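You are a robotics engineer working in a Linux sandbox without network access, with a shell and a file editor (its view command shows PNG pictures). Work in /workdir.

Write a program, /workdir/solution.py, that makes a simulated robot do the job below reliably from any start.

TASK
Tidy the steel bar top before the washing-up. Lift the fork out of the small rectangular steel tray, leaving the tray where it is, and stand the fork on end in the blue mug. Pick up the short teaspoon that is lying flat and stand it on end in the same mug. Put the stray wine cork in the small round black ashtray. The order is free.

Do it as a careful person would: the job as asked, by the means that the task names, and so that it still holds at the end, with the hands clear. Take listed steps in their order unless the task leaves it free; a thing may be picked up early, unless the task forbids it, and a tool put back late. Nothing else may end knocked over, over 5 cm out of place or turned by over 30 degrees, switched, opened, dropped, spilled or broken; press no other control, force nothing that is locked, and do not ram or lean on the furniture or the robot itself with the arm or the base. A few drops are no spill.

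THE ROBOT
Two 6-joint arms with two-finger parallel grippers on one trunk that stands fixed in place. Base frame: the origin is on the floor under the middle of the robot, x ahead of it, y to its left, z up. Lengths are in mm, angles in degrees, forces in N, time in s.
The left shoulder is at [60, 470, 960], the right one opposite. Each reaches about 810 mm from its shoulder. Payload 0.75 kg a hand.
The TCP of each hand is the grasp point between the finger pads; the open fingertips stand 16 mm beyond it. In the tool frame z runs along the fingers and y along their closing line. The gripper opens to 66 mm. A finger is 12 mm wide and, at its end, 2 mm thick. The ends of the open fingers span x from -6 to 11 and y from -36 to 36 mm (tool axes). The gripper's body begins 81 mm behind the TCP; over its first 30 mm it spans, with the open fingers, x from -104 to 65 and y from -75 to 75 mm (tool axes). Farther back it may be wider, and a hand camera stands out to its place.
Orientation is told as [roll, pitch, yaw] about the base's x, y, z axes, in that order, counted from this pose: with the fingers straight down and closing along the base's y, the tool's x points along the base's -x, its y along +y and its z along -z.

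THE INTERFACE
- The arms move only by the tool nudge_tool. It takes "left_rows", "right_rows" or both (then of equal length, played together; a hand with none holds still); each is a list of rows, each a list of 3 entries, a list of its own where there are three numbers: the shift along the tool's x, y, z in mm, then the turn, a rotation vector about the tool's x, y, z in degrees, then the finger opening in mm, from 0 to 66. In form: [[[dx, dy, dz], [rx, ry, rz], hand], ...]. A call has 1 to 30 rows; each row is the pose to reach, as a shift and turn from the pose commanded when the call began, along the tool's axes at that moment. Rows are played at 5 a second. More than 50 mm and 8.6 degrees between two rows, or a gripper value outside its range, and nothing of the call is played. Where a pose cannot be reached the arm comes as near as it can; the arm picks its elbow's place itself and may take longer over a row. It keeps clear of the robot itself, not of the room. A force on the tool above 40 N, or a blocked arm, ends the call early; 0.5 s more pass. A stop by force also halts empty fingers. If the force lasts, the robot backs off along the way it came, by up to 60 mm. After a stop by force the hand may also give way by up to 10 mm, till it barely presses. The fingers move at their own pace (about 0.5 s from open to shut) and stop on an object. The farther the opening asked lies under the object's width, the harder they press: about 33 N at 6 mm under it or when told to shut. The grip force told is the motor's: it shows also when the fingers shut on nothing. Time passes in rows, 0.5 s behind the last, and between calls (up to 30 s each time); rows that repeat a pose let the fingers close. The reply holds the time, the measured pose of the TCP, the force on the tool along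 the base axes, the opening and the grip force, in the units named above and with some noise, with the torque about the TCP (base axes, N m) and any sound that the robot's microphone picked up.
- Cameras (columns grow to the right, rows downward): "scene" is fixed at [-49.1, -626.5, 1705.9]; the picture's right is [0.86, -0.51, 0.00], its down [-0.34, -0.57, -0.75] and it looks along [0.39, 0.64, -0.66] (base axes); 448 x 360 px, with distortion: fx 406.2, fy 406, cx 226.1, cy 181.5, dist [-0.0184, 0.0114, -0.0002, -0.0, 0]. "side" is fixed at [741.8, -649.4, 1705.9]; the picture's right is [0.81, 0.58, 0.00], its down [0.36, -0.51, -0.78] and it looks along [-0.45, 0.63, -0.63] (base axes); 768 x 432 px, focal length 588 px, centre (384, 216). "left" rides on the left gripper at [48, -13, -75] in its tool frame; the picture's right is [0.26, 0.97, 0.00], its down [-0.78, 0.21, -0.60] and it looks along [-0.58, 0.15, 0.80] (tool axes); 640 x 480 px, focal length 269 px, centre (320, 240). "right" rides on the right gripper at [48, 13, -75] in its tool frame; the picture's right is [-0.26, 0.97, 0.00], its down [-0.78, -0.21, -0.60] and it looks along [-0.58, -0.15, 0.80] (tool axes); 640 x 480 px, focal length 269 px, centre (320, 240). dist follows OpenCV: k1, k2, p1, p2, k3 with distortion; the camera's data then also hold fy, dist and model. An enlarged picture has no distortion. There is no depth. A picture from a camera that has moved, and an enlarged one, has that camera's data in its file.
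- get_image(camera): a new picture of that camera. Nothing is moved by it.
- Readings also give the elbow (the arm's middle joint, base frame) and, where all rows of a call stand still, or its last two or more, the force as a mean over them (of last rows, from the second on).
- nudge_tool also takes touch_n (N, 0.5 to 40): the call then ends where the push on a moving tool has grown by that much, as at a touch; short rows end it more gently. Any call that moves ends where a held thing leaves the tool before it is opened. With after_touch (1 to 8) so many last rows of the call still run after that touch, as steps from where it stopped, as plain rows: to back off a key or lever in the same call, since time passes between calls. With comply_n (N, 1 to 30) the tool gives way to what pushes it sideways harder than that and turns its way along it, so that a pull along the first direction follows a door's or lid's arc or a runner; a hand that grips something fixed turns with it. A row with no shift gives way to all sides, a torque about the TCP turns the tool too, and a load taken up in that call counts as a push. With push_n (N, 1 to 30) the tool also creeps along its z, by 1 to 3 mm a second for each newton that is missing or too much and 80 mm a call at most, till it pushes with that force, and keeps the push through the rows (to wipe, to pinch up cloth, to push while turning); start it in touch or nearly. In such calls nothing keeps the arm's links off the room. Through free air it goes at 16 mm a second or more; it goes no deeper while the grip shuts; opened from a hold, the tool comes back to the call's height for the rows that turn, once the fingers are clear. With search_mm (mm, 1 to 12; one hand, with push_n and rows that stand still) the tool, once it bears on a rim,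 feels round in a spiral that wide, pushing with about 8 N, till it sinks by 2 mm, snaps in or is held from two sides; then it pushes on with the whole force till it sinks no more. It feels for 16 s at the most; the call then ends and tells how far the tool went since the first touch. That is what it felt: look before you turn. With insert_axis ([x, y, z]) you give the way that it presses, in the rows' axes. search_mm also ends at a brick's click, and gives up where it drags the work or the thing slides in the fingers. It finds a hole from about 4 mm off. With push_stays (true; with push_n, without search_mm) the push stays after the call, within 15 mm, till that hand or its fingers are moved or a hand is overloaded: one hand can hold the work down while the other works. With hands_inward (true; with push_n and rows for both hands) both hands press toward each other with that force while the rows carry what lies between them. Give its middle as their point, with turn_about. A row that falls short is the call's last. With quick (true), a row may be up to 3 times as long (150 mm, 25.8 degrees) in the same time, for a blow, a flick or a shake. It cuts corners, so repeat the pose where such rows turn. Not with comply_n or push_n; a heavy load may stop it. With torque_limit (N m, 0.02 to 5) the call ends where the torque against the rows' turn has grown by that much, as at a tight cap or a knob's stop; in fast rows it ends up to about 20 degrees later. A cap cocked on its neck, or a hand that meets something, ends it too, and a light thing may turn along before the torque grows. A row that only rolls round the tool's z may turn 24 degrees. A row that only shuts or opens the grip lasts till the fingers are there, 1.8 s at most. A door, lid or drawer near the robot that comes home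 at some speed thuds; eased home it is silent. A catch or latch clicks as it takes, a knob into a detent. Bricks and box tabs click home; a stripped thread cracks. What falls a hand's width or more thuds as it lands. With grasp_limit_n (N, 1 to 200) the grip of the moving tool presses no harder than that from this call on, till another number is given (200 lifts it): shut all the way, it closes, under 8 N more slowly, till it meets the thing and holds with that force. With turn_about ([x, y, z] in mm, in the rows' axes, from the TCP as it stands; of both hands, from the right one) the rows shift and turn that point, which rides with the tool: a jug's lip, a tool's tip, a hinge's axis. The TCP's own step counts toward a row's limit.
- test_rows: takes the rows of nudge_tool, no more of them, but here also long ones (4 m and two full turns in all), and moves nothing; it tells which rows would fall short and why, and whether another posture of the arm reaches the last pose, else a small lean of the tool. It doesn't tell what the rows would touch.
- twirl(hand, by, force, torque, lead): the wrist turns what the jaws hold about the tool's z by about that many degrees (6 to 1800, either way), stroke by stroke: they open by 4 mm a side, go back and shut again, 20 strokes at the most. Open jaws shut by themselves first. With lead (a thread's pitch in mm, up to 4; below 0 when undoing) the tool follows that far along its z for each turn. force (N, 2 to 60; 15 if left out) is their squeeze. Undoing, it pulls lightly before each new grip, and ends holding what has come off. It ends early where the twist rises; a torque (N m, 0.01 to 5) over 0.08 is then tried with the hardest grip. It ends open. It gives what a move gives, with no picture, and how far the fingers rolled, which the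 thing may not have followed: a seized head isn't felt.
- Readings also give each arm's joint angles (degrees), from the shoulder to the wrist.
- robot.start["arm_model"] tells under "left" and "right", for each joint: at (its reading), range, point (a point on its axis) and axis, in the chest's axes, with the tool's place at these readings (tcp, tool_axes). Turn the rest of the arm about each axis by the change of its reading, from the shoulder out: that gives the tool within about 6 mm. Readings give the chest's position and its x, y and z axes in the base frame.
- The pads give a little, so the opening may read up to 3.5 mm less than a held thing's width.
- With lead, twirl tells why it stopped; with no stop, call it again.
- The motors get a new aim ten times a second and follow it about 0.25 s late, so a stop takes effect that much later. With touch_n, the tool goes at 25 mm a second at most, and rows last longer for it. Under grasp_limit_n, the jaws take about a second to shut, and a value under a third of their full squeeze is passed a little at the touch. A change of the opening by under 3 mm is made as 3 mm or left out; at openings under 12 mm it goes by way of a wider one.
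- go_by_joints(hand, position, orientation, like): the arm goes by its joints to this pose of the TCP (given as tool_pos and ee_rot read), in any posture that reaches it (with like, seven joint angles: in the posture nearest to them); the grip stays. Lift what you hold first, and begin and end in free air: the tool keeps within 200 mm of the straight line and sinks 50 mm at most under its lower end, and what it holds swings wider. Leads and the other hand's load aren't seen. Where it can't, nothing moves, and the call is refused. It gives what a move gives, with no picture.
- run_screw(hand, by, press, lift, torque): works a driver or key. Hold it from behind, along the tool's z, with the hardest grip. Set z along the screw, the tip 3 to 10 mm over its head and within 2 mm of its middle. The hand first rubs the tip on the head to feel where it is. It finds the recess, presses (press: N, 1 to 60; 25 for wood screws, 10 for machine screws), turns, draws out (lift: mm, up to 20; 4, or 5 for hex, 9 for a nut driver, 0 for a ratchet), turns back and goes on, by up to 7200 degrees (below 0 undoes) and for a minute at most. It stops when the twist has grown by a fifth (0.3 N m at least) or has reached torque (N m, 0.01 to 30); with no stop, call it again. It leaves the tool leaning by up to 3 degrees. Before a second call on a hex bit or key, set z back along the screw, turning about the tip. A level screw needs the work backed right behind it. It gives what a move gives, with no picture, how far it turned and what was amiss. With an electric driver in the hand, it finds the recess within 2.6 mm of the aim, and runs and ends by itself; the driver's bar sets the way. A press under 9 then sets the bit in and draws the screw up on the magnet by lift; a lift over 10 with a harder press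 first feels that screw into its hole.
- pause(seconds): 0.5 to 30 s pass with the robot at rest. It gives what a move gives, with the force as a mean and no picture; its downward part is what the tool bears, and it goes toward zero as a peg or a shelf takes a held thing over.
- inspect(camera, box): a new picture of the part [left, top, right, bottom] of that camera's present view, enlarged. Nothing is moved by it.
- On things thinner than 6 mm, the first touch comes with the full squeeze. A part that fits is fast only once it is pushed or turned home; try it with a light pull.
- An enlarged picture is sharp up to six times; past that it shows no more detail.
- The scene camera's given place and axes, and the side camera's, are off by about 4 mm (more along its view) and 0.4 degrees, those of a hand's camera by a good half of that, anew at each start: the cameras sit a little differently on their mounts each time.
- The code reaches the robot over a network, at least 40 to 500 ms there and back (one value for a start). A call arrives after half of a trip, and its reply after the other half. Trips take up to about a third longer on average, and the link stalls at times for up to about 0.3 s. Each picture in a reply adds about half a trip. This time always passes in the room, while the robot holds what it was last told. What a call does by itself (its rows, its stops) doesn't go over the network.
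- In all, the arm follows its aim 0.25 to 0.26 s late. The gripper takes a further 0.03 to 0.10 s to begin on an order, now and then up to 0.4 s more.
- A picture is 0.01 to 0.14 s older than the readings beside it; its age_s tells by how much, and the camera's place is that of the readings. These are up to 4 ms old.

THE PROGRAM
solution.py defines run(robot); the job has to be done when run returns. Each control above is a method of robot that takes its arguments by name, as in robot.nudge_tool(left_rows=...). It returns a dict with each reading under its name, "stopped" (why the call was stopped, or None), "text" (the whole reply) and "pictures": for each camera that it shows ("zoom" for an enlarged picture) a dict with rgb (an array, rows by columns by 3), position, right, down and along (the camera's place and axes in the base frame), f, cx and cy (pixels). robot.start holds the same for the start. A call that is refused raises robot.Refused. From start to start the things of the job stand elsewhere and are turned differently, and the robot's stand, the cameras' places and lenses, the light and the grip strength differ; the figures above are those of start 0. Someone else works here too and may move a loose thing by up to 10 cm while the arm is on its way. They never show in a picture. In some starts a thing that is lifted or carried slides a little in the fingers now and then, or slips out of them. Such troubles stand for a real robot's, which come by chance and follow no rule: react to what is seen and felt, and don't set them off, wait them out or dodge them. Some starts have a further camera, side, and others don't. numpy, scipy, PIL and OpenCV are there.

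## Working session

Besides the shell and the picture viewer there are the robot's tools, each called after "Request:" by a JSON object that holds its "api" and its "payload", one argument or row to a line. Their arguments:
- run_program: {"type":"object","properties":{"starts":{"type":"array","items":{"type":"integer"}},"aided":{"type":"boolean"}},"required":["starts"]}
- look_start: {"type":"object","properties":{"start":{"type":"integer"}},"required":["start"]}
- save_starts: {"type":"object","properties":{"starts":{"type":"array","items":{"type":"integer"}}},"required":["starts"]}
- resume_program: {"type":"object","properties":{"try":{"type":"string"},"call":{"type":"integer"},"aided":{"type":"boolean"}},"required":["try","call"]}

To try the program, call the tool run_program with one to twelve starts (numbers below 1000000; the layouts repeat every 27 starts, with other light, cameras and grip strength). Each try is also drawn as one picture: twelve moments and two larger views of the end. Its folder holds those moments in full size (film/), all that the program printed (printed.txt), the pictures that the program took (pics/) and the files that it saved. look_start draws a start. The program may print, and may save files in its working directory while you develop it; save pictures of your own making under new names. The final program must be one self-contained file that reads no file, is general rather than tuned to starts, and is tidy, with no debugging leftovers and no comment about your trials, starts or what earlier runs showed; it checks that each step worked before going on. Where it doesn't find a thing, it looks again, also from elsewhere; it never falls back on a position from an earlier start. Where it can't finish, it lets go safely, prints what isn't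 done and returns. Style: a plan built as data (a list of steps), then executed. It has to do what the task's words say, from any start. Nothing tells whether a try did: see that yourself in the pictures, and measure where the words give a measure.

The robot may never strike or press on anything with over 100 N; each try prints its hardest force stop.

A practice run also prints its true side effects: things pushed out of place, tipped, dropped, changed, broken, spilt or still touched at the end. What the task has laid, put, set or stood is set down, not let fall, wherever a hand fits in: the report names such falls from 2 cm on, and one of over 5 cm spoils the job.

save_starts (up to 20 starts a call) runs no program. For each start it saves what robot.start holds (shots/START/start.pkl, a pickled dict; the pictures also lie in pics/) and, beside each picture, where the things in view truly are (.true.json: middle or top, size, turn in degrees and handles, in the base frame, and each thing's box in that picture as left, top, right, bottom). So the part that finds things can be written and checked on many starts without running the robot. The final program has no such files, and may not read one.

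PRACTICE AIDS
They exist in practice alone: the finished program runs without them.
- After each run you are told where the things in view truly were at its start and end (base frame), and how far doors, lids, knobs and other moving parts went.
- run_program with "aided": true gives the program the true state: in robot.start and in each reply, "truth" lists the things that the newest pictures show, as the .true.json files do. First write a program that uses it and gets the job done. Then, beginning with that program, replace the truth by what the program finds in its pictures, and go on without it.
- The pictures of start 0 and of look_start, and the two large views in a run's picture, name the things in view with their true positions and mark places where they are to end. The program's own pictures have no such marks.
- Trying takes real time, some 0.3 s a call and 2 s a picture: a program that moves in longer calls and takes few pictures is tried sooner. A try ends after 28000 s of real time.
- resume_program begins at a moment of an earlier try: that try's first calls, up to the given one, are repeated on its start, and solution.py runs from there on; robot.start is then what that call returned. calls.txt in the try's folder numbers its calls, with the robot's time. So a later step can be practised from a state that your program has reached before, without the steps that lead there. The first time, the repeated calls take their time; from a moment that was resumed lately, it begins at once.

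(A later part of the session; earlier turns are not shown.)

View /workdir/v/c63.png

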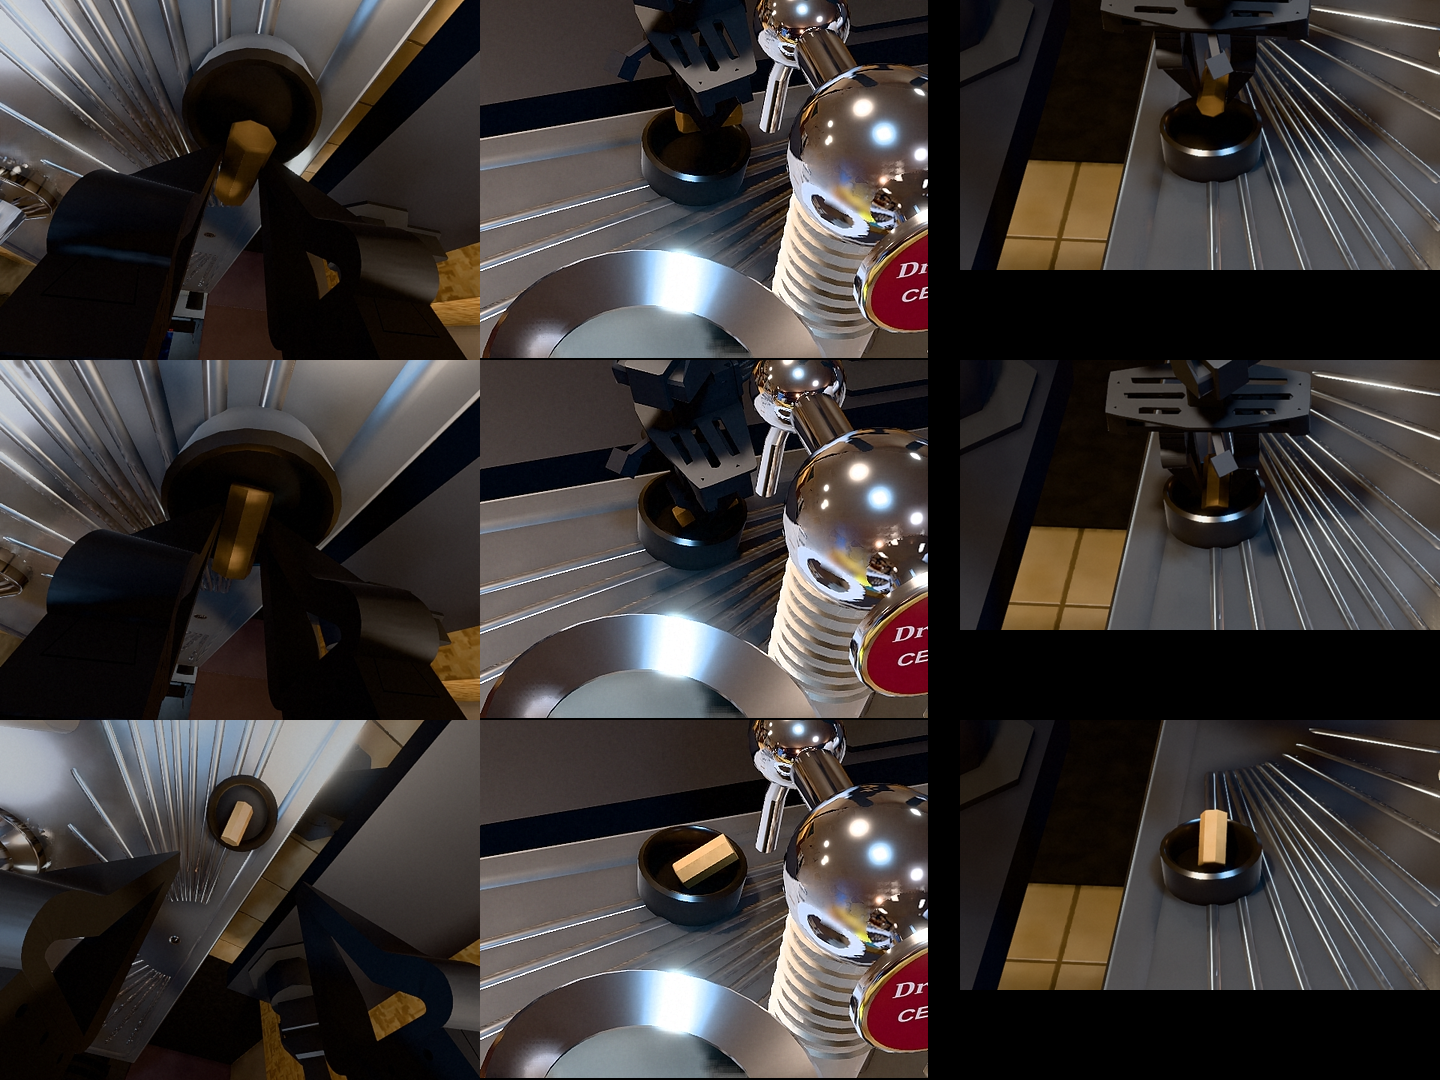

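```bash
cd /workdir; cat build.sh; ls -la src; wc -l src/*; sed -n 1,420p solution.py
```

```text
#!/bin/bash
# build.sh final | cheat | log | gather
cd /workdir; cat src/*.py > solution.py
if [ "$1" != final ]; then echo "CHEAT='$1'=='cheat'; GATHER='$1'=='gather'" >> solution.py; cat dev.py >> solution.py; fi
python -m py_compile solution.py
total 96
drwxr-xr-x  2 agent agent  4096 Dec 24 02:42 .
drwxr-xr-x 13 agent agent  4096 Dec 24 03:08 ..
-rw-r--r--  1 agent agent  2577 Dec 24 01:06 a_head.py
-rw-r--r--  1 agent agent  7561 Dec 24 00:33 b_bar.py
-rw-r--r--  1 agent agent  3887 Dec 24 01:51 c_kin.py
-rw-r--r--  1 agent agent  7150 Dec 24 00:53 d_view.py
-rw-r--r--  1 agent agent  7816 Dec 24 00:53 e_calib.py
-rw-r--r--  1 agent agent  5222 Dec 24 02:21 f_arm.py
-rw-r--r--  1 agent agent  8969 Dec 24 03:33 g_plan.py
-rw-r--r--  1 agent agent  9633 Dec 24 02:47 h_find.py
-rw-r--r--  1 agent agent 21397 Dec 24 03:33 i_job.py
   81 src/a_head.py
  166 src/b_bar.py
   76 src/c_kin.py
  158 src/d_view.py
  156 src/e_calib.py
  117 src/f_arm.py
  175 src/g_plan.py
  171 src/h_find.py
  480 src/i_job.py
 1580 total
"""Tidy the bar top: the cork into the ashtray, the teaspoon and the fork on end into the mug.

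All places are in the bar's frame: mm, with the base frame's axes and heights. Where the bar
stands, and how each arm differs from its readings, is measured from the ribs in the steel top.
Poses are 4 x 4 matrices, and most functions take whole stacks of them.
"""
from dataclasses import dataclass, replace
from functools import partial
from itertools import permutations, product
from typing import Callable, NamedTuple

import cv2
import numpy as np
from scipy.fft import irfft2, rfft2
from scipy.ndimage import correlate1d, gaussian_filter1d
from scipy.optimize import least_squares
from scipy.spatial.distance import cdist
from scipy.spatial.transform import Rotation

HANDS = ("left", "right")
X, Y, Z = range(3)


class Setback(Exception):
    """A step did not work out and may be tried again."""


# ---------------------------------------------------------------------------- poses

def shift(x=0.0, y=0.0, z=0.0):
    x, y, z = np.broadcast_arrays(x, y, z)
    pose = np.tile(np.eye(4), x.shape + (1, 1))
    pose[..., :3, 3] = np.stack([x, y, z], -1)
    return pose


def turn(axis, degrees):
    angle = np.radians(degrees)
    i, j = (axis + 1) % 3, (axis + 2) % 3
    pose = np.tile(np.eye(4), np.shape(angle) + (1, 1))
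    pose[..., i, i] = pose[..., j, j] = np.cos(angle)
    pose[..., j, i] = np.sin(angle)
    pose[..., i, j] = -np.sin(angle)
    return pose


def twist(vector):
    """The pose that turns by a rotation vector (first three, degrees) and shifts by the rest."""
    vector = np.asarray(vector, float)
    pose = shift(*np.moveaxis(vector[..., 3:], -1, 0))
    pose[..., :3, :3] = Rotation.from_rotvec(vector[..., :3], degrees=True).as_matrix()
    return pose


def untwist(pose):
    return np.concatenate([Rotation.from_matrix(pose[..., :3, :3]).as_rotvec(degrees=True),
                           pose[..., :3, 3]], -1)


def transform(pose, points):
    return points @ np.swapaxes(pose[..., :3, :3], -1, -2) + pose[..., None, :3, 3]


def carry(pose, balls):
    """Moves balls (x, y, z, radius) by a pose."""
    centres = transform(pose, balls[:, :3])
    return np.concatenate([centres, np.broadcast_to(balls[:, 3:], centres.shape[:-1] + (1,))], -1)


def heading(pose):
    return np.degrees(np.arctan2(pose[..., 1, 0], pose[..., 0, 0]))


def grid(*values):
    """Every combination of the values, as one array for each argument."""
    return np.array(list(product(*values)), float).T


inverse = np.linalg.inv
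norm = np.linalg.norm


# ---------------------------------------------------------------------------- the bar

TOP = 920.0
STEEL = ((-140, 285), (-130, 800))      # x and y range of the flat top beside the sink
# Each fan of ribs: its centre, the radius where the ribs begin, and their outer ends.
RIB_FANS = (
    ((-127.9, 708.3), 100, (
        (-68.2, 187.2), (-23.0, 181.4), (28.9, 180.8), (78.7, 184.0), (79.7, 264.9),
        (76.2, 331.2), (78.8, 393.6), (76.4, 450.3), (84.2, 527.5), (79.7, 593.9),
        (77.0, 661.3), (81.0, 728.7), (77.9, 803.7), (73.9, 905.0), (41.2, 941.8))),
    ((59.3, -146.5), 82, (
        (248.8, -87.2), (249.8, -36.4), (248.3, 18.9), (249.1, 74.7), (242.8, 128.6),
        (202.5, 135.6), (158.8, 146.7), (109.5, 142.2), (59.5, 129.1), (9.4, 129.0),
        (-90.7, 124.4), (-137.9, 117.5), (-137.4, 57.1), (-136.5, 5.5), (-138.4, -46.1),
        (-140.4, -114.1))),
)
BAR_EDGES = (((-168, -500), (-168, 1000)), ((286, -500), (286, 250)), ((-100, -134), (200, -134)))
# The bar's equipment, as rods (end, end, radius): beer tower, sink tap, cups, bin and beer taps.
FITTINGS = [((155, 455, 1196), (155, 1100, 1196), 50), ((155, 670, TOP), (155, 670, 1196), 50),
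            ((267, -364, TOP), (267, -364, 1020), 60), ((267, -364, 1050), (120, -345, 1040), 35),
            ((105, 480, TOP), (105, 480, 1110), 35), ((195, 335, TOP), (195, 335, 1060), 87)]
for tap in (455, 565, 765):
    FITTINGS += [((50, tap, 1196), (225, tap, 1196), 27), ((50, tap, 1196), (50, tap, 1310), 18),
                 ((46, tap, 1196), (42, tap, 1110), 10)]
BACK_ZONES = ((300, -2000, 1110), (165, 440, 1170))    # kept out of: beyond this x and y, under this z


# ---------------------------------------------------------------------------- the things

def box_distance(*excess):
    """The signed distance from a box, given how far a point lies beyond its faces along each axis."""
    return np.sqrt(sum(np.maximum(e, 0) ** 2 for e in excess)) + np.minimum(np.maximum.reduce(excess), 0)


def rod_distance(points, start, end, radius):
    axis = np.subtract(end, start, dtype=np.float32)
    offset = points - np.float32(start)
    offset -= np.clip(offset @ axis / (axis @ axis), 0, 1)[..., None] * axis
    return np.sqrt(np.einsum("...i,...i", offset, offset)) - radius


def rod_balls(start, end, radius):
    count = 2 + int(norm(np.subtract(end, start)) / radius / 1.2)
    return np.linspace((*start, radius), (*end, radius), count)


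def circle(radius, z, count=48):
    angle = np.arange(count) * 2 * np.pi / count
    return np.c_[radius * np.cos(angle), radius * np.sin(angle), np.full(count, z)]


def sides(length, width, z):
    """The ends of a rectangle's four sides."""
    corners = np.array([(1, -1, 1), (1, 1, 1), (-1, 1, 1), (-1, -1, 1)]) * [length / 2, width / 2, z]
    return zip(corners, np.roll(corners, 1, 0))


@dataclass
class Dish:
    """An open thing with an upright wall; it is round unless it has a length."""
    width: float
    height: float
    wall: float
    floor: float
    length: float = None

    def inset(self, points):
        x, y = points[..., 0], points[..., 1]
        if self.length:
            return np.minimum(self.length / 2 - abs(x), self.width / 2 - abs(y))
        return self.width / 2 - np.hypot(x, y)

    def distance(self, points):
        return box_distance(abs(self.inset(points) - self.wall / 2) - self.wall / 2, points[..., 2] - self.height)

    def support(self, points):
        """The height at which it bears something laid over the points."""
        inset = self.inset(points)
        return np.select([inset > self.wall + 1, inset > -1], [self.floor, self.height])

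    def balls(self):
        if self.length:
            return np.vstack([rod_balls(*side, 13) for side in sides(self.length, self.width, 15)])
        return np.c_[circle((self.width - self.wall) / 2, self.height - 9, 20), np.full(20, 9)]


class Mug(Dish):
    BODY = (0, 0, 16), (0, 0, 78), 43
    HANDLE = (((45, 0, 75), (68, 0, 72), 9), ((68, 0, 72), (66, 0, 30), 9), ((66, 0, 30), (45, 0, 22), 9))

    def distance(self, points):
        return np.minimum.reduce([super().distance(points)] + [rod_distance(points, *rod) for rod in self.HANDLE])

    def balls(self):
        return np.vstack([rod_balls(*rod) for rod in (self.BODY, *self.HANDLE)])


@dataclass
class Piece:
    """A long thing as it lies: at each place along x, its half width and its middle's height."""
    along: tuple
    half_width: tuple
    height: tuple

    def section(self, x):
        return np.interp(x, self.along, self.half_width), np.interp(x, self.along, self.height)

    def line(self, start, end, step, side=0.0, margin=0.0):
        """Points along it, so many half widths and a margin off its middle."""
        x = np.arange(start, end + 1, step)
        half_width, height = self.section(x)
        return np.c_[x, side * (half_width + margin), height]

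    def distance(self, points):
        half_width, height = self.section(points[..., 0])
        return box_distance(abs(points[..., 0]) - self.along[-1], abs(points[..., 1]) - half_width,
                            abs(points[..., 2] - height) - np.minimum(half_width, height))

    def balls(self):
        middle = self.line(self.along[0] + 6, self.along[-1] - 4, 8)
        return np.c_[middle, self.section(middle[:, 0])[0] + 3]


SHAPES = {
    "mug": Mug(78, 95, 4, 6),
    "ashtray": Dish(78, 28, 6, 8),
    "tray": Dish(150, 25, 2, 4, length=200),
    "cork": Piece((-22, 22), (11, 11), (11, 11)),
    "fork": Piece((-97.5, -94, -80, -27, 10, 18, 30, 41, 50, 75, 97.5),
                  (1.5, 5, 5.4, 4, 2.5, 3.2, 8.5, 11.5, 12, 11.5, 10.5),
                  (2, 2, 3, 7, 11, 11, 7, 3, 2, 8, 20)),
    "teaspoon": Piece((-70, -68, -63, -20, 15, 24, 27, 33, 41, 48, 57, 64, 68, 70),
                      (1, 3.2, 4.3, 3.6, 2.2, 2.5, 6.5, 11.3, 13.8, 14.3, 12.5, 9, 5.2, 1),
                      (2, 2, 2.5, 7, 11, 12, 12, 11, 10, 10, 10, 10, 10, 10)),
}


def room_distance(points, things):
    """The distance of points from everything but the bar's top."""
    gaps = [rod_distance(points, *rod) for rod in FITTINGS]
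    gaps += [box_distance(x - points[..., 0], y - points[..., 1], points[..., 2] - z) for x, y, z in BACK_ZONES]
    gaps += [SHAPES[name].distance(transform(np.float32(inverse(pose)), points)) for name, pose in things.items()]
    return np.minimum.reduce(gaps)


def blockers_of(things):
    """Balls that fill the fittings and the things, which hide what lies behind them."""
    return np.vstack([rod_balls(*rod) for rod in FITTINGS]
                     + [carry(pose, SHAPES[name].balls()) for name, pose in things.items()])


def resting_poses(name, places, things):
    """The poses of a thing at places (x, y, heading); a piece lies on the floors and rims under it."""
    poses = shift(places[:, 0], places[:, 1], TOP) @ turn(Z, places[:, 2])
    shape = SHAPES[name]
    if not isinstance(shape, Piece):
        return poses
    middle = shape.line(shape.along[0] + 2, shape.along[-1] - 2, 3)
    points, needed = transform(poses, middle), np.zeros((len(poses), len(middle)))
    for dish in {"tray", "ashtray"} & set(things):
        support = SHAPES[dish].support(transform(inverse(things[dish]), points))
        needed = np.maximum(needed, support - middle[:, 2] + middle[:, 2].min())
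    pitches = np.array(sorted(range(-24, 25, 2), key=abs))
    lifts = (needed[:, None] + np.sin(np.radians(pitches))[:, None] * middle[:, 0]).max(2)
    return poses @ shift(z=lifts.min(1)) @ turn(Y, pitches[lifts.argmin(1)])

# ---------------------------------------------------------------------------- the arms

SHOULDERS = {"left": np.array([60.0, 470.0, 960.0]), "right": np.array([60.0, -470.0, 960.0])}
UPPER_ARM, UPPER_ARM_BEND, FOREARM, HAND = 305.85, 11.23, 300.0, 199.75
JOINT_MIN = np.array([-120, -60, 34, -169, -99, -169])
JOINT_MAX = np.array([120, 64, 165, 169, 120, 169])
JOINT_WEIGHT = np.array([1.5, 1.5, 1.0, 0.5, 0.6, 0.3])    # how much a degree of each joint counts
OPEN = 66.0
FINGERTIP, FINGERTIP_HALF = 16.0, 6.0
# A finger's sections along the tool: z, from x, to x, thickness.
FINGER = ((16, -6, 6, 2), (3, -10, 8, 7), (-10, -14, 10, 12), (-25, -19, 12, 19),
          (-45, -26, 15, 32), (-62, -30, 19, 38))
PALM = [(x, y, -101, 22) for x in (-22, 0) for y in (-56, -19, 19, 56)] + [
    (-82, 0, -110, 30), (-50, 0, -110, 22), (0, 0, -140, 32), (0, 0, -170, 34), (0, 0, -200, 36)]
BODY_MARGIN = 7.0


def hand_camera(hand):
    """The pose of a hand's camera in the tool frame; its axes are right, down and along."""
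    side = 1 if hand == "right" else -1
    return shift(48, 13 * side, -75) @ turn(Z, 90 + 15.15 * side) @ turn(X, -36.6)


def finger_corners(gap, side):
    return np.array([(x, side * (gap / 2 + y), z) for z, x0, x1, thick in FINGER
                     for x in (x0, x1) for y in (0, thick)])


def links(shoulder, joints):
    """The poses of the forearm (at the elbow) and of the tool."""
    waist, lift, bend, roll, pitch, spin = np.moveaxis(joints, -1, 0)
    elbow = (shift(*shoulder) @ turn(Z, waist) @ turn(Y, lift + UPPER_ARM_BEND) @ shift(z=UPPER_ARM)
             @ turn(Y, bend - UPPER_ARM_BEND))
    return elbow, elbow @ shift(z=FOREARM) @ turn(Z, roll) @ turn(Y, pitch) @ turn(Z, spin) @ shift(z=HAND)


def solve(shoulder, tool, flip, spare=0):
    """The joints for tool poses, the wrist bent one way or the other (flip: 1, -1); NaN if none."""
    x, y, z = np.moveaxis(tool[..., :3, 3] - HAND * tool[..., :3, 2] - shoulder, -1, 0)
    cosine = (x * x + y * y + z * z - UPPER_ARM ** 2 - FOREARM ** 2) / (2 * UPPER_ARM * FOREARM)
    bend = np.arccos(np.clip(cosine, -1, 1))
    lift = np.arctan2(np.hypot(x, y), z) - np.arctan2(FOREARM * np.sin(bend),
                                                      UPPER_ARM + FOREARM * np.cos(bend))
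    waist = np.arctan2(y, x)
    wrist = turn(Y, -np.degrees(lift + bend)) @ turn(Z, -np.degrees(waist)) @ tool
    joints = np.degrees(np.stack([
        waist, lift, bend, np.arctan2(flip * wrist[..., 1, 2], flip * wrist[..., 0, 2]),
        flip * np.arccos(np.clip(wrist[..., 2, 2], -1, 1)),
        np.arctan2(flip * wrist[..., 2, 1], -flip * wrist[..., 2, 0])], -1))
    joints += [0, -UPPER_ARM_BEND, UPPER_ARM_BEND, 0, 0, 0]
    joints[((joints < JOINT_MIN - spare) | (joints > JOINT_MAX + spare)).any(-1)] = np.nan
    return joints


def arm_balls(hand, shoulder, joints, gap):
    """Balls that cover the fingers, then the rest of the arm."""
    elbow, tool = links(shoulder, joints)
    fingers = np.vstack([finger_corners(gap, side) for side in (-1, 1)])
    camera = hand_camera(hand)[:3, 3]
    palm = np.array(PALM + [(*camera, 17), (28, camera[1], -90, 14)], float)
    forearm = np.array([(0, 0, z, 36 if z > 150 else 42 - z / 10) for z in range(0, 300, 40)], float)
    body = np.concatenate([carry(tool, palm), carry(elbow, forearm)], -2) + [0, 0, 0, BODY_MARGIN]
    return carry(tool, np.c_[fingers, np.zeros(len(fingers))]), body


def give(joints):
    """How far each joint rests beyond its command, and how far it trails in the direction that it last moved."""
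    reach = norm((links(np.zeros(3), joints)[0] @ shift(z=FOREARM))[:2, 3]) / 500
    sag, play = [0, 1.96 * reach - 0.76, 0, 0, 0.14, 0], [0.13, 0.8 * reach + 0.33, 0.38, 0.17, 0.23, 0.2]
    return np.array(sag), np.array(play)


def travel(start, end):
    return norm((end - start) * JOINT_WEIGHT, axis=-1)



# ---------------------------------------------------------------------------- pictures

STEP = 1.5      # between the cells of a picture laid flat


@dataclass
class View:
    """A picture with its camera's lens and pose, and with what the robot itself hides in it."""
    rgb: np.ndarray
    lens: np.ndarray
    pose: np.ndarray
    free: np.ndarray    # 1 at the pixels that the camera's own fingers leave free
    arms: np.ndarray    # balls

    def pixels(self, points):
        ray = transform(inverse(self.pose), points) @ self.lens.T
        depth = ray[..., 2:]
        return np.where(depth > 10, ray[..., :2] / np.maximum(depth, 10), -99).astype(np.float32)

    def sample(self, image, points):
        return look_up(image, self.pixels(points))

    def sees(self, points, blockers):
        eye = self.pose[..., None, :3, 3]
        balls = np.vstack([self.arms, blockers])
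        sight, offset = np.float32(points - eye), np.float32(balls[:, :3] - eye)
        ahead = sight @ np.swapaxes(offset, -1, -2)
        length = (sight ** 2).sum(-1)[..., None]
        part = np.clip(ahead / length, 0, 1)
        miss = (offset ** 2).sum(-1)[..., None, :] - part * (2 * ahead - part * length)
        return (self.sample(self.free, points) > 0.99) & (miss > balls[:, 3] ** 2).all(-1)


def look_up(image, pixels):
    values = cv2.remap(image, pixels.reshape(-1, pixels.shape[-2], 2), None, cv2.INTER_LINEAR)
    return values.reshape(pixels.shape[:-1] + image.shape[2:])


def blur(image, sigma):
    return cv2.GaussianBlur(image, (0, 0), sigma)


def onto_plane(eye, points, z):
    """Where the lines of sight through the points meet a level plane."""
    sight = points - eye
    return eye[:2] + sight[..., :2] * (z - eye[2]) / np.minimum(sight[..., 2:], -1)


def plane_facing(view, point):
    """The pose of a plane through a point, square to the line of sight."""
    x, y, z = view.pose[:3, 3] - point
    return shift(*point) @ turn(Z, np.degrees(np.arctan2(y, x))) @ turn(Y, np.degrees(np.arctan2(np.hypot(x, y), z)))


def told_pose(picture):
    pose = shift(*picture["position"])
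    pose[:3, :3] = np.transpose([picture["right"], picture["down"], picture["along"]])
    return pose


def make_view(picture, pose, arms):
    lens = np.array([[picture["f"], 0, picture["cx"] - 0.5],
                     [0, picture.get("fy", picture["f"]), picture["cy"] - 0.5], [0, 0, 1]])
    rgb = cv2.undistort(picture["rgb"], lens, np.array(picture.get("dist", [0.0] * 5)))
    free = np.pad(np.ones(np.subtract(rgb.shape[:2], 6), np.float32), 3)
    return View(rgb, lens, pose, free, arms)


def without_fingers(view, hand, gap):
    """The view of a hand's camera, with its own fingers marked."""
    on_tool = replace(view, pose=hand_camera(hand))
    free = np.pad(np.ones(np.subtract(view.free.shape, 6), np.float32), 3)
    for side in (-1, 1):
        hull = cv2.convexHull(on_tool.pixels(finger_corners(gap, side)).astype(np.int32))
        cv2.fillConvexPoly(free, hull, 0)
        cv2.polylines(free, [hull], True, 0, 14)
    return replace(view, free=free)


@dataclass
class Pattern:
    """Points by which a thing is known, the way they run, and their weights for the cues edge, tint and busy."""
    points: np.ndarray
    along: np.ndarray
    weight: np.ndarray

    def __getitem__(self, which):
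        return Pattern(self.points[which], self.along[which], self.weight[which])


def pattern_of(lines):
    """The pattern made of lines of points, each given with its weights."""
    parts = [(points, np.gradient(points, axis=0), np.tile(weight, (len(points), 1))) for points, weight in lines]
    return Pattern(*(np.float32(np.concatenate(part)) for part in zip(*parts)))
```

```bash
cd /workdir; cat src/i_job.py
```

```text
# ---------------------------------------------------------------------------- looking

HALVES = (((-150, 280), (-130, 280)), ((-150, 250), (180, 600)))
SURVEY = {"right": (((-130, 130), (-90, 90)), ((-100, 260), (70, 250))),
          "left": (((-140, 60), (340, 580)), ((-140, 80), (130, 370)))}
NEARBY = 110     # how far from its last place a thing is sought


def lattice(area):
    return grid(*(np.linspace(*span, 5) for span in area), [TOP]).T


class Workplace:
    """The robot at the bar, with what it knows of where the things are."""

    def __init__(self, robot):
        self.robot = robot
        self.calibration = Calibration()
        self.arms = {hand: Arm(robot, hand, self.calibration) for hand in HANDS}
        self.whole = robot.start["pictures"]
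        self.fixed = [camera for camera in self.whole if camera not in HANDS]
        self.things = {}        # the poses of the things that are not in a hand
        self.stowed = set()     # the pieces that have been let go in their vessels
        self.vain = []          # the places from which a camera has looked in vain

    def other(self, arm):
        return next(other for other in self.arms.values() if other is not arm)

    def others(self, *names):
        return {name: pose for name, pose in self.things.items() if name not in names}

    def balls(self, name):
        return carry(self.things[name], SHAPES[name].balls())

    def space(self, arm):
        load = arm.load and carry(arm.load.pose, SHAPES[arm.load.name].balls())
        margin = 25 if self.calibration.fits[arm.hand] < 2 else 0
        return Space(arm, self.things, arm.gap, self.other(arm).balls(), load, margin)

    def go(self, arm, joints):
        for _ in range(3):
            if travel(arm.joints, joints) < 2:
                return
            if arm.follow(self.space(arm).route(arm.joints, joints), 0.8 if arm.load else 1):
                return
        raise Setback(f"the {arm.hand} arm does not keep to its way")

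    def rest(self):
        for arm in self.arms.values():
            self.go(arm, REST)

    def view(self, camera, picture):
        arm = self.arms.get(camera)
        pose = self.calibration.camera_pose(camera, told_pose(picture), arm and arm.readings)
        view = make_view(picture, pose, np.vstack([other.balls() for other in self.arms.values() if other is not arm]))
        return without_fingers(view, camera, arm.gap) if arm else view

    def learn(self, camera, picture):
        arm = self.arms.get(camera)
        blockers = blockers_of(self.things) if self.calibration.fits["bar"] else NOWHERE
        return self.calibration.learn(self.view(camera, picture), camera, told_pose(picture),
                                      arm and arm.readings, blockers)

    def snap(self, arm):
        return self.learn(arm.hand, self.robot.get_image(camera=arm.hand)["pictures"][arm.hand])

    def zoom(self, camera, points):
        """An enlarged picture from a fixed camera that takes in the points."""
        whole = self.view(camera, self.whole[camera])
        size, pixels = np.array(whole.free.shape[::-1]), whole.pixels(points)
        half = np.clip((np.ptp(pixels, axis=0) / size).max() / 2, 0.1, 0.5) * size
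        middle = np.clip((pixels.min(0) + pixels.max(0)) / 2, half, size - half)
        box = np.round([*middle - half, *middle + half]).astype(int).tolist()
        return self.robot.inspect(camera=camera, box=box)["pictures"]["zoom"]

    def overview(self):
        return [self.learn(camera, self.zoom(camera, lattice(area))) for camera in self.fixed for area in HALVES]

    def glance(self, arm, name):
        """Views of a thing and its surroundings, from a hand's camera and from the fixed ones."""
        surroundings = lattice(self.things[name][:2, 3, None] + [-130, 130])
        points = np.vstack([surroundings, self.balls(name)[:, :3] + [0, 0, 100]])
        return [self.snap(arm)] + [self.view(camera, self.zoom(camera, points)) for camera in self.fixed]

    def face(self, arm, points, distances, ignored, near=None):
        """Brings a hand's camera to a place from which it sees the points, not far from some joints."""
        tools, space = viewpoints(arm.hand, points.mean(0), distances), self.space(arm)
        which, joints, cost = replace(space, margin=space.margin + ROOMY).strokes(tools.poses[:, None], on_top=False)
        if not len(which):
            raise Setback(f"the {arm.hand} hand finds no place to look from")
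        cameras = tools.poses[which] @ hand_camera(arm.hand)
        views = replace(self.view(arm.hand, self.whole[arm.hand]), pose=cameras)
        seen = views.sees(points, blockers_of(self.others(*ignored))).mean(1)
        cost += tools.cost[which] + 100 * (1 - seen) + travel(arm.joints if near is None else near, joints[:, 0]) / 6
        for eye in self.vain:
            cost += np.maximum(130 - norm(cameras[:, :3, 3] - eye, axis=1), 0) / 3
        self.go(arm, joints[cost.argmin(), 0])

    def spot(self, name, views, area):
        """Notes where the views show a thing within an area; tells whether they do."""
        others = self.others(name, *self.stowed)
        pose, before = detect(name, views, area, others), self.things.get(name)
        if pose is None:
            return False
        if name == "mug":
            unmoved = before is not None and norm((pose - before)[:2, 3]) < 20
            pose = pose @ turn(Z, heading(before) - heading(pose)) if unmoved else turned_to_handle(pose, views, others)
        self.things[name] = pose
        return True

    def follow_up(self, name, views):
        return self.spot(name, views, around(self.things[name], NEARBY))

    def look_at(self, arm, name, near=None):
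        """Takes a close look at a thing, and forgets its place if it is not about there."""
        self.face(arm, self.balls(name)[:, :3], (210, 270), [name], near)
        if not self.follow_up(name, self.glance(arm, name)):
            del self.things[name]
            raise Setback(f"the {name} is not where it was")

    def look_round(self):
        """Views of the whole top from every camera."""
        views = []
        for hand, areas in SURVEY.items():
            arm = self.arms[hand]
            self.go(self.other(arm), REST)
            for area in areas:
                self.face(arm, lattice(area), (310, 380), set(self.things) - {"mug"})
                views.append(self.snap(arm))
        self.rest()
        return views + self.overview()

    def survey(self):
        """Finds all the things anew, looking from other places too if one is missing; gives the views."""
        held = {arm.load.name for arm in self.arms.values() if arm.load}
        missing, views = [name for name in SHAPES if name not in self.stowed | held], []
        for _ in range(2):
            fresh = self.look_round()
            views += fresh
            self.things = self.others(*missing)
            missing = [name for name in missing if not self.spot(name, views, STEEL)]
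            if not missing:
                break
            self.vain += [view.pose[:3, 3] for view in fresh]
        return views

    def find_bar(self):
        """Takes pictures until the ribs in several of them agree on where the bar stands."""
        looks = [self.overview] + [partial(self.snap, arm) for arm in self.arms.values()]
        for order in permutations(looks):
            self.calibration.reset()
            for look in order:
                look()
            if self.calibration.fits["bar"] > 1:
                self.spot("mug", self.overview(), STEEL)
                return
        raise Setback("the pictures do not show where the bar stands")


# ---------------------------------------------------------------------------- handling

DETOUR = 45.0       # the cost of laying a piece down on its way, to take a better grip
LAYING_RISE = 45.0
SNAGGED = 15.0      # a piece that stops so far above its goal has caught on something
SIDESTEPS = ((7, 0), (6, 12), (12, 0), (6, -12))    # away from a handle in the vessel, and across it


@dataclass(frozen=True)
class Errand:
    piece: str
    vessel: str
    resting: Callable    # gives the poses that the piece may be left in
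    settling: Callable   # and those that it may come to by itself
    rise: float          # from how high it is lowered
    width: tuple         # the least and the most that the opening reads when it is held
    opening: float       # of the fingers, to take it
    parting: float       # and to let it go


class Courier:
    """Takes one piece to its vessel. Its actions raise a Setback unless they see or feel that they have worked."""

    def __init__(self, place, errand):
        self.place, self.errand = place, errand
        self.piece, self.vessel = errand.piece, errand.vessel
        self.arm = self.grip = self.origin = self.goal = None
        self.above = None      # the tool pose from which the hand has gone down, while it is down
        self.detour = False    # whether the piece goes onto the top instead of into its vessel
        self.in_doubt = False  # whether the piece needs a second look before the fingers feel for it
        self.snags = 0         # how often it has caught on its way into the vessel
        self.setbacks = 0      # after every third one, all things are sought anew
        self.confirmed = False

    def lying(self):
        return self.piece in set(self.place.things) - self.place.stowed

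    def holding(self):
        return bool(self.arm and self.arm.load)

    def out_of_hand(self):
        return not self.lying() and not self.holding()

    def lost(self):
        return self.vessel not in self.place.things or not (self.piece in self.place.things or self.holding())

    def finished(self):
        return self.confirmed

    def gripping(self):
        return self.errand.width[0] < self.arm.gap < self.errand.width[1]

    def feel(self):
        if not self.gripping():
            raise Setback(f"the fingers do not hold the {self.piece}")

    def space(self, arm, gap):
        return Space(arm, self.place.others(self.piece, *self.place.stowed), gap, NOWHERE)

    def takings(self, arm, tools):
        return self.space(arm, self.errand.opening).takings(tools)

    def placings(self, arm, goals, grip):
        return self.space(arm, self.errand.parting).placings(*goals, grip)

    def sidestep(self):
        """A shift that keeps the piece off another one in its vessel; it is a new one after each snag."""
        for other in ERRANDS:
            if other.vessel == self.vessel and other.piece in self.place.stowed:
                axes = turn(Z, heading(self.place.things[other.piece]))[:2, :2]
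                return shift(*axes @ SIDESTEPS[self.snags % len(SIDESTEPS)])
        return shift()

    def goals(self, detour):
        """Where the piece may be put, and from how high it is lowered there."""
        place = self.place
        if not detour:
            resting, vessel = self.errand.resting(self.piece, self.vessel), place.things[self.vessel]
            return replace(resting, poses=self.sidestep() @ vessel @ resting.poses), self.errand.rise
        poses = free_places(self.piece, place.others(self.piece))
        onward = np.full(len(poses), 300.0)
        if self.vessel in place.things:
            grips = grasps(self.piece)
            for arm, k in product(place.arms.values(), np.argsort(grips.cost)[:30]):
                placing = self.placings(arm, self.goals(False), grips.poses[k])[2]
                if len(placing):
                    which, _, taking = self.takings(arm, poses @ grips.poses[k])
                    np.minimum.at(onward, which, grips.cost[k] + taking + placing.min())
        if self.holding():
            poses, onward = np.vstack([poses, [self.origin]]), np.r_[onward, 400]
        return Options(poses, DETOUR + onward), LAYING_RISE

    def choose(self):
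        """Picks the arm and the grip that suit both the taking and the placing; gives the joints above the piece."""
        grips, least, best = grasps(self.piece), np.inf, None
        for detour in (False, True):
            if least < DETOUR + 25:
                break
            goals = self.goals(detour)
            for arm in self.place.arms.values():
                which, joints, cost = self.takings(arm, self.place.things[self.piece] @ grips.poses)
                cost += grips.cost[which] + 5 * (arm is not self.arm)
                for k in np.argsort(cost):
                    if cost[k] + goals[0].cost.min(initial=np.inf) >= least:
                        break
                    _, ends, placing = self.placings(arm, goals, grips.poses[which[k]])
                    total = cost[k] + (placing + travel(joints[k, 0], ends[:, 0]) / 10).min(initial=np.inf)
                    if total < least:
                        least, best = total, (arm, grips.poses[which[k]], detour, joints[k, 0])
        if best is None:
            del self.place.things[self.piece]
            raise Setback(f"no hand gets a grip on the {self.piece}")
        self.arm, self.grip, self.detour, above = best
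        self.place.go(self.place.other(self.arm), REST)
        return above

    def hover(self):
        """Goes above the best goal for the grip that the hand has."""
        arm = self.arm
        for detour in (self.detour, True):
            goals = self.goals(detour)
            which, joints, cost = self.placings(arm, goals, self.grip)
            if len(which):
                k = (cost + travel(arm.joints, joints[:, 0]) / 10).argmin()
                self.detour, self.goal = detour, goals[0].poses[which[k]]
                self.place.go(arm, joints[k, 0])
                self.feel()
                return
        raise Setback(f"the {self.piece} cannot be put anywhere")

    def locate(self):
        self.place.survey()
        if self.vessel not in self.place.things:
            raise Setback(f"the {self.vessel} is not in sight")

    def approach(self):
        place, name = self.place, self.piece
        above = self.choose()
        place.look_at(self.arm, name, above)
        above = self.choose()
        place.go(self.arm, above)
        pose = detect_again(name, place.glance(self.arm, name), place.things[name], place.others(name))
        self.in_doubt = pose is None and not self.in_doubt
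        if self.in_doubt:
            raise Setback(f"the {name} is not seen under the hand")
        if pose is not None:
            place.things[name] = pose

    def take(self):
        arm = self.arm
        tool = self.place.things[self.piece] @ self.grip
        self.above, arm.opening = arm.tool, self.errand.opening
        arm.glide(tool @ shift(z=-25))
        arm.touch_down(shift(z=7) @ tool, 20)
        arm.grip(0)
        self.feel()
        self.origin, arm.load = self.place.things.pop(self.piece), Load(self.piece, inverse(self.grip))
        arm.glide(arm.tool @ shift(z=-HOVER))
        self.above = None
        self.feel()

    def bring(self):
        self.hover()
        if not self.detour:
            if not self.place.follow_up(self.vessel, self.place.glance(self.arm, self.vessel)):
                self.place.look_at(self.arm, self.vessel)
            self.hover()

    def lower(self):
        arm, place = self.arm, self.place
        self.above, level = arm.tool, (self.goal @ self.grip)[2, 3]
        halfway = (arm.height - level) / 2
        arm.glide(short_of(self.goal, halfway) @ self.grip, 0.4)
        if arm.height < level + halfway + SNAGGED:
            arm.touch_down(short_of(self.goal, 12) @ self.grip, 12.5)
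        self.feel()
        if self.detour:
            return
        if arm.height > level + SNAGGED:
            self.snags += 1
            self.detour = self.snags % 2 == 0      # it may have slid in the fingers, so it is taken anew
            raise Setback(f"the {self.piece} has caught on something")
        expected = place.things[self.vessel]
        place.follow_up(self.vessel, place.glance(arm, self.vessel))
        if norm((place.things[self.vessel] - expected)[:2, 3]) > 18:
            raise Setback(f"the {self.vessel} is no longer under the hand")

    def release(self):
        arm, place = self.arm, self.place
        arm.grip(self.errand.parting)
        arm.load, place.things[self.piece] = None, self.goal
        if not self.detour:
            place.stowed.add(self.piece)
        tool = arm.tool
        for up, back in WITHDRAWAL:
            arm.glide(shift(z=up) @ tool @ shift(z=-back))
        self.above, arm.opening = None, OPEN

    def look_inside(self):
        """Looks into the vessel from up to three places; gives the pose in which the piece is seen there, or None."""
        place, piece, vessel = self.place, self.piece, self.vessel
        poses, earlier = self.errand.settling(piece, vessel), []
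        ends = transform(place.things[vessel] @ poses[::97], SHAPES[piece].balls()[:1, :3])[:, 0]
        arm = self.arm or min(place.arms.values(), key=lambda arm: norm(arm.shoulder - ends[0]))
        for _ in range(3):
            place.face(arm, np.vstack([ends, place.balls(vessel)[:, :3]]), (250, 310), [vessel, *place.stowed])
            views = place.glance(arm, vessel)
            if place.follow_up(vessel, views):
                others = place.others(vessel, *place.stowed)
                pose = detect_inside(piece, earlier + views, place.things[vessel], poses, others)
                if pose is not None:
                    return pose
                earlier.append(views[0])
            place.vain.append(views[0].pose[:3, 3])
        return None

    def confirm(self):
        """The piece has to be seen in its vessel or, having been let go in there, to lie nowhere else on the top."""
        place, pose = self.place, self.look_inside()
        if pose is not None:
            place.things[self.piece] = pose
            place.stowed.add(self.piece)
        elif self.piece in place.stowed and place.spot(self.piece, place.survey(), STEEL):
            place.stowed.remove(self.piece)
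        self.confirmed = self.piece in place.stowed
        if not self.confirmed:
            raise Setback(f"the {self.piece} is not in the {self.vessel}")

    def recover(self):
        """After a setback: notes whether the piece is still held, and brings the hand back up."""
        arm = self.arm
        self.setbacks += 1
        if self.setbacks % 3 == 0 and self.lying():
            del self.place.things[self.piece]
        if arm is None:
            return
        if not (arm.load and self.gripping()):
            arm.load = None
            arm.grip(max(arm.gap, self.errand.opening))
        if self.above is not None:
            above, self.above = self.above, None
            arm.glide(above)
        if not arm.load:
            arm.opening = OPEN

    def lay_aside(self):
        self.detour = True
        self.hover()
        self.lower()
        self.release()


# ---------------------------------------------------------------------------- the plan

TRIES = 12
ERRANDS = (Errand("cork", "ashtray", lying_in, rolling_in, rise=45, width=(15, 26), opening=42, parting=31),
           Errand("teaspoon", "mug", standing_in, leaning_in, rise=122, width=(0.6, 14), opening=30, parting=22),
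           Errand("fork", "mug", standing_in, leaning_in, rise=122, width=(0.6, 14), opening=30, parting=22))


def always():
    return True


@dataclass(frozen=True)
class Step:
    title: str
    actions: list                  # each with the condition under which it is due
    finished: Callable = always
    remedy: Callable = always      # applied after a setback, before the step begins again
    vital: bool = False            # whether nothing may follow if it fails


def make_plan(place):
    plan = [Step("find the bar", [(place.find_bar, always)], vital=True)]
    for errand in ERRANDS:
        courier = Courier(place, errand)
        actions = [(courier.locate, courier.lost),
                   (courier.approach, courier.lying),
                   (courier.take, courier.lying),
                   (courier.bring, courier.holding),
                   (courier.lower, courier.holding),
                   (courier.release, courier.holding),
                   (courier.confirm, courier.out_of_hand)]
        plan += [Step(f"put the {errand.piece} in the {errand.vessel}", actions, courier.finished, courier.recover),
                 Step(f"let go of the {errand.piece}", [(courier.lay_aside, courier.holding)],
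                      remedy=courier.recover, vital=True)]
    return plan + [Step("draw the hands clear", [(place.rest, always)])]


def attempt(action):
    try:
        action()
        return True
    except Setback as setback:
        print(f"Setback: {setback}")
        return False


def execute(step):
    """Goes through a step's actions until it is finished; tells whether it is."""
    for _ in range(TRIES):
        if not all(attempt(action) for action, due in step.actions if due()):
            attempt(step.remedy)
        elif step.finished():
            return True
    return False


def run(robot):
    plan, undone = make_plan(Workplace(robot)), []
    while plan:
        step = plan.pop(0)
        if not execute(step):
            undone.append(step)
            if step.vital:
                break
    for step in undone + plan:
        print(f"Not done: {step.title}")
```

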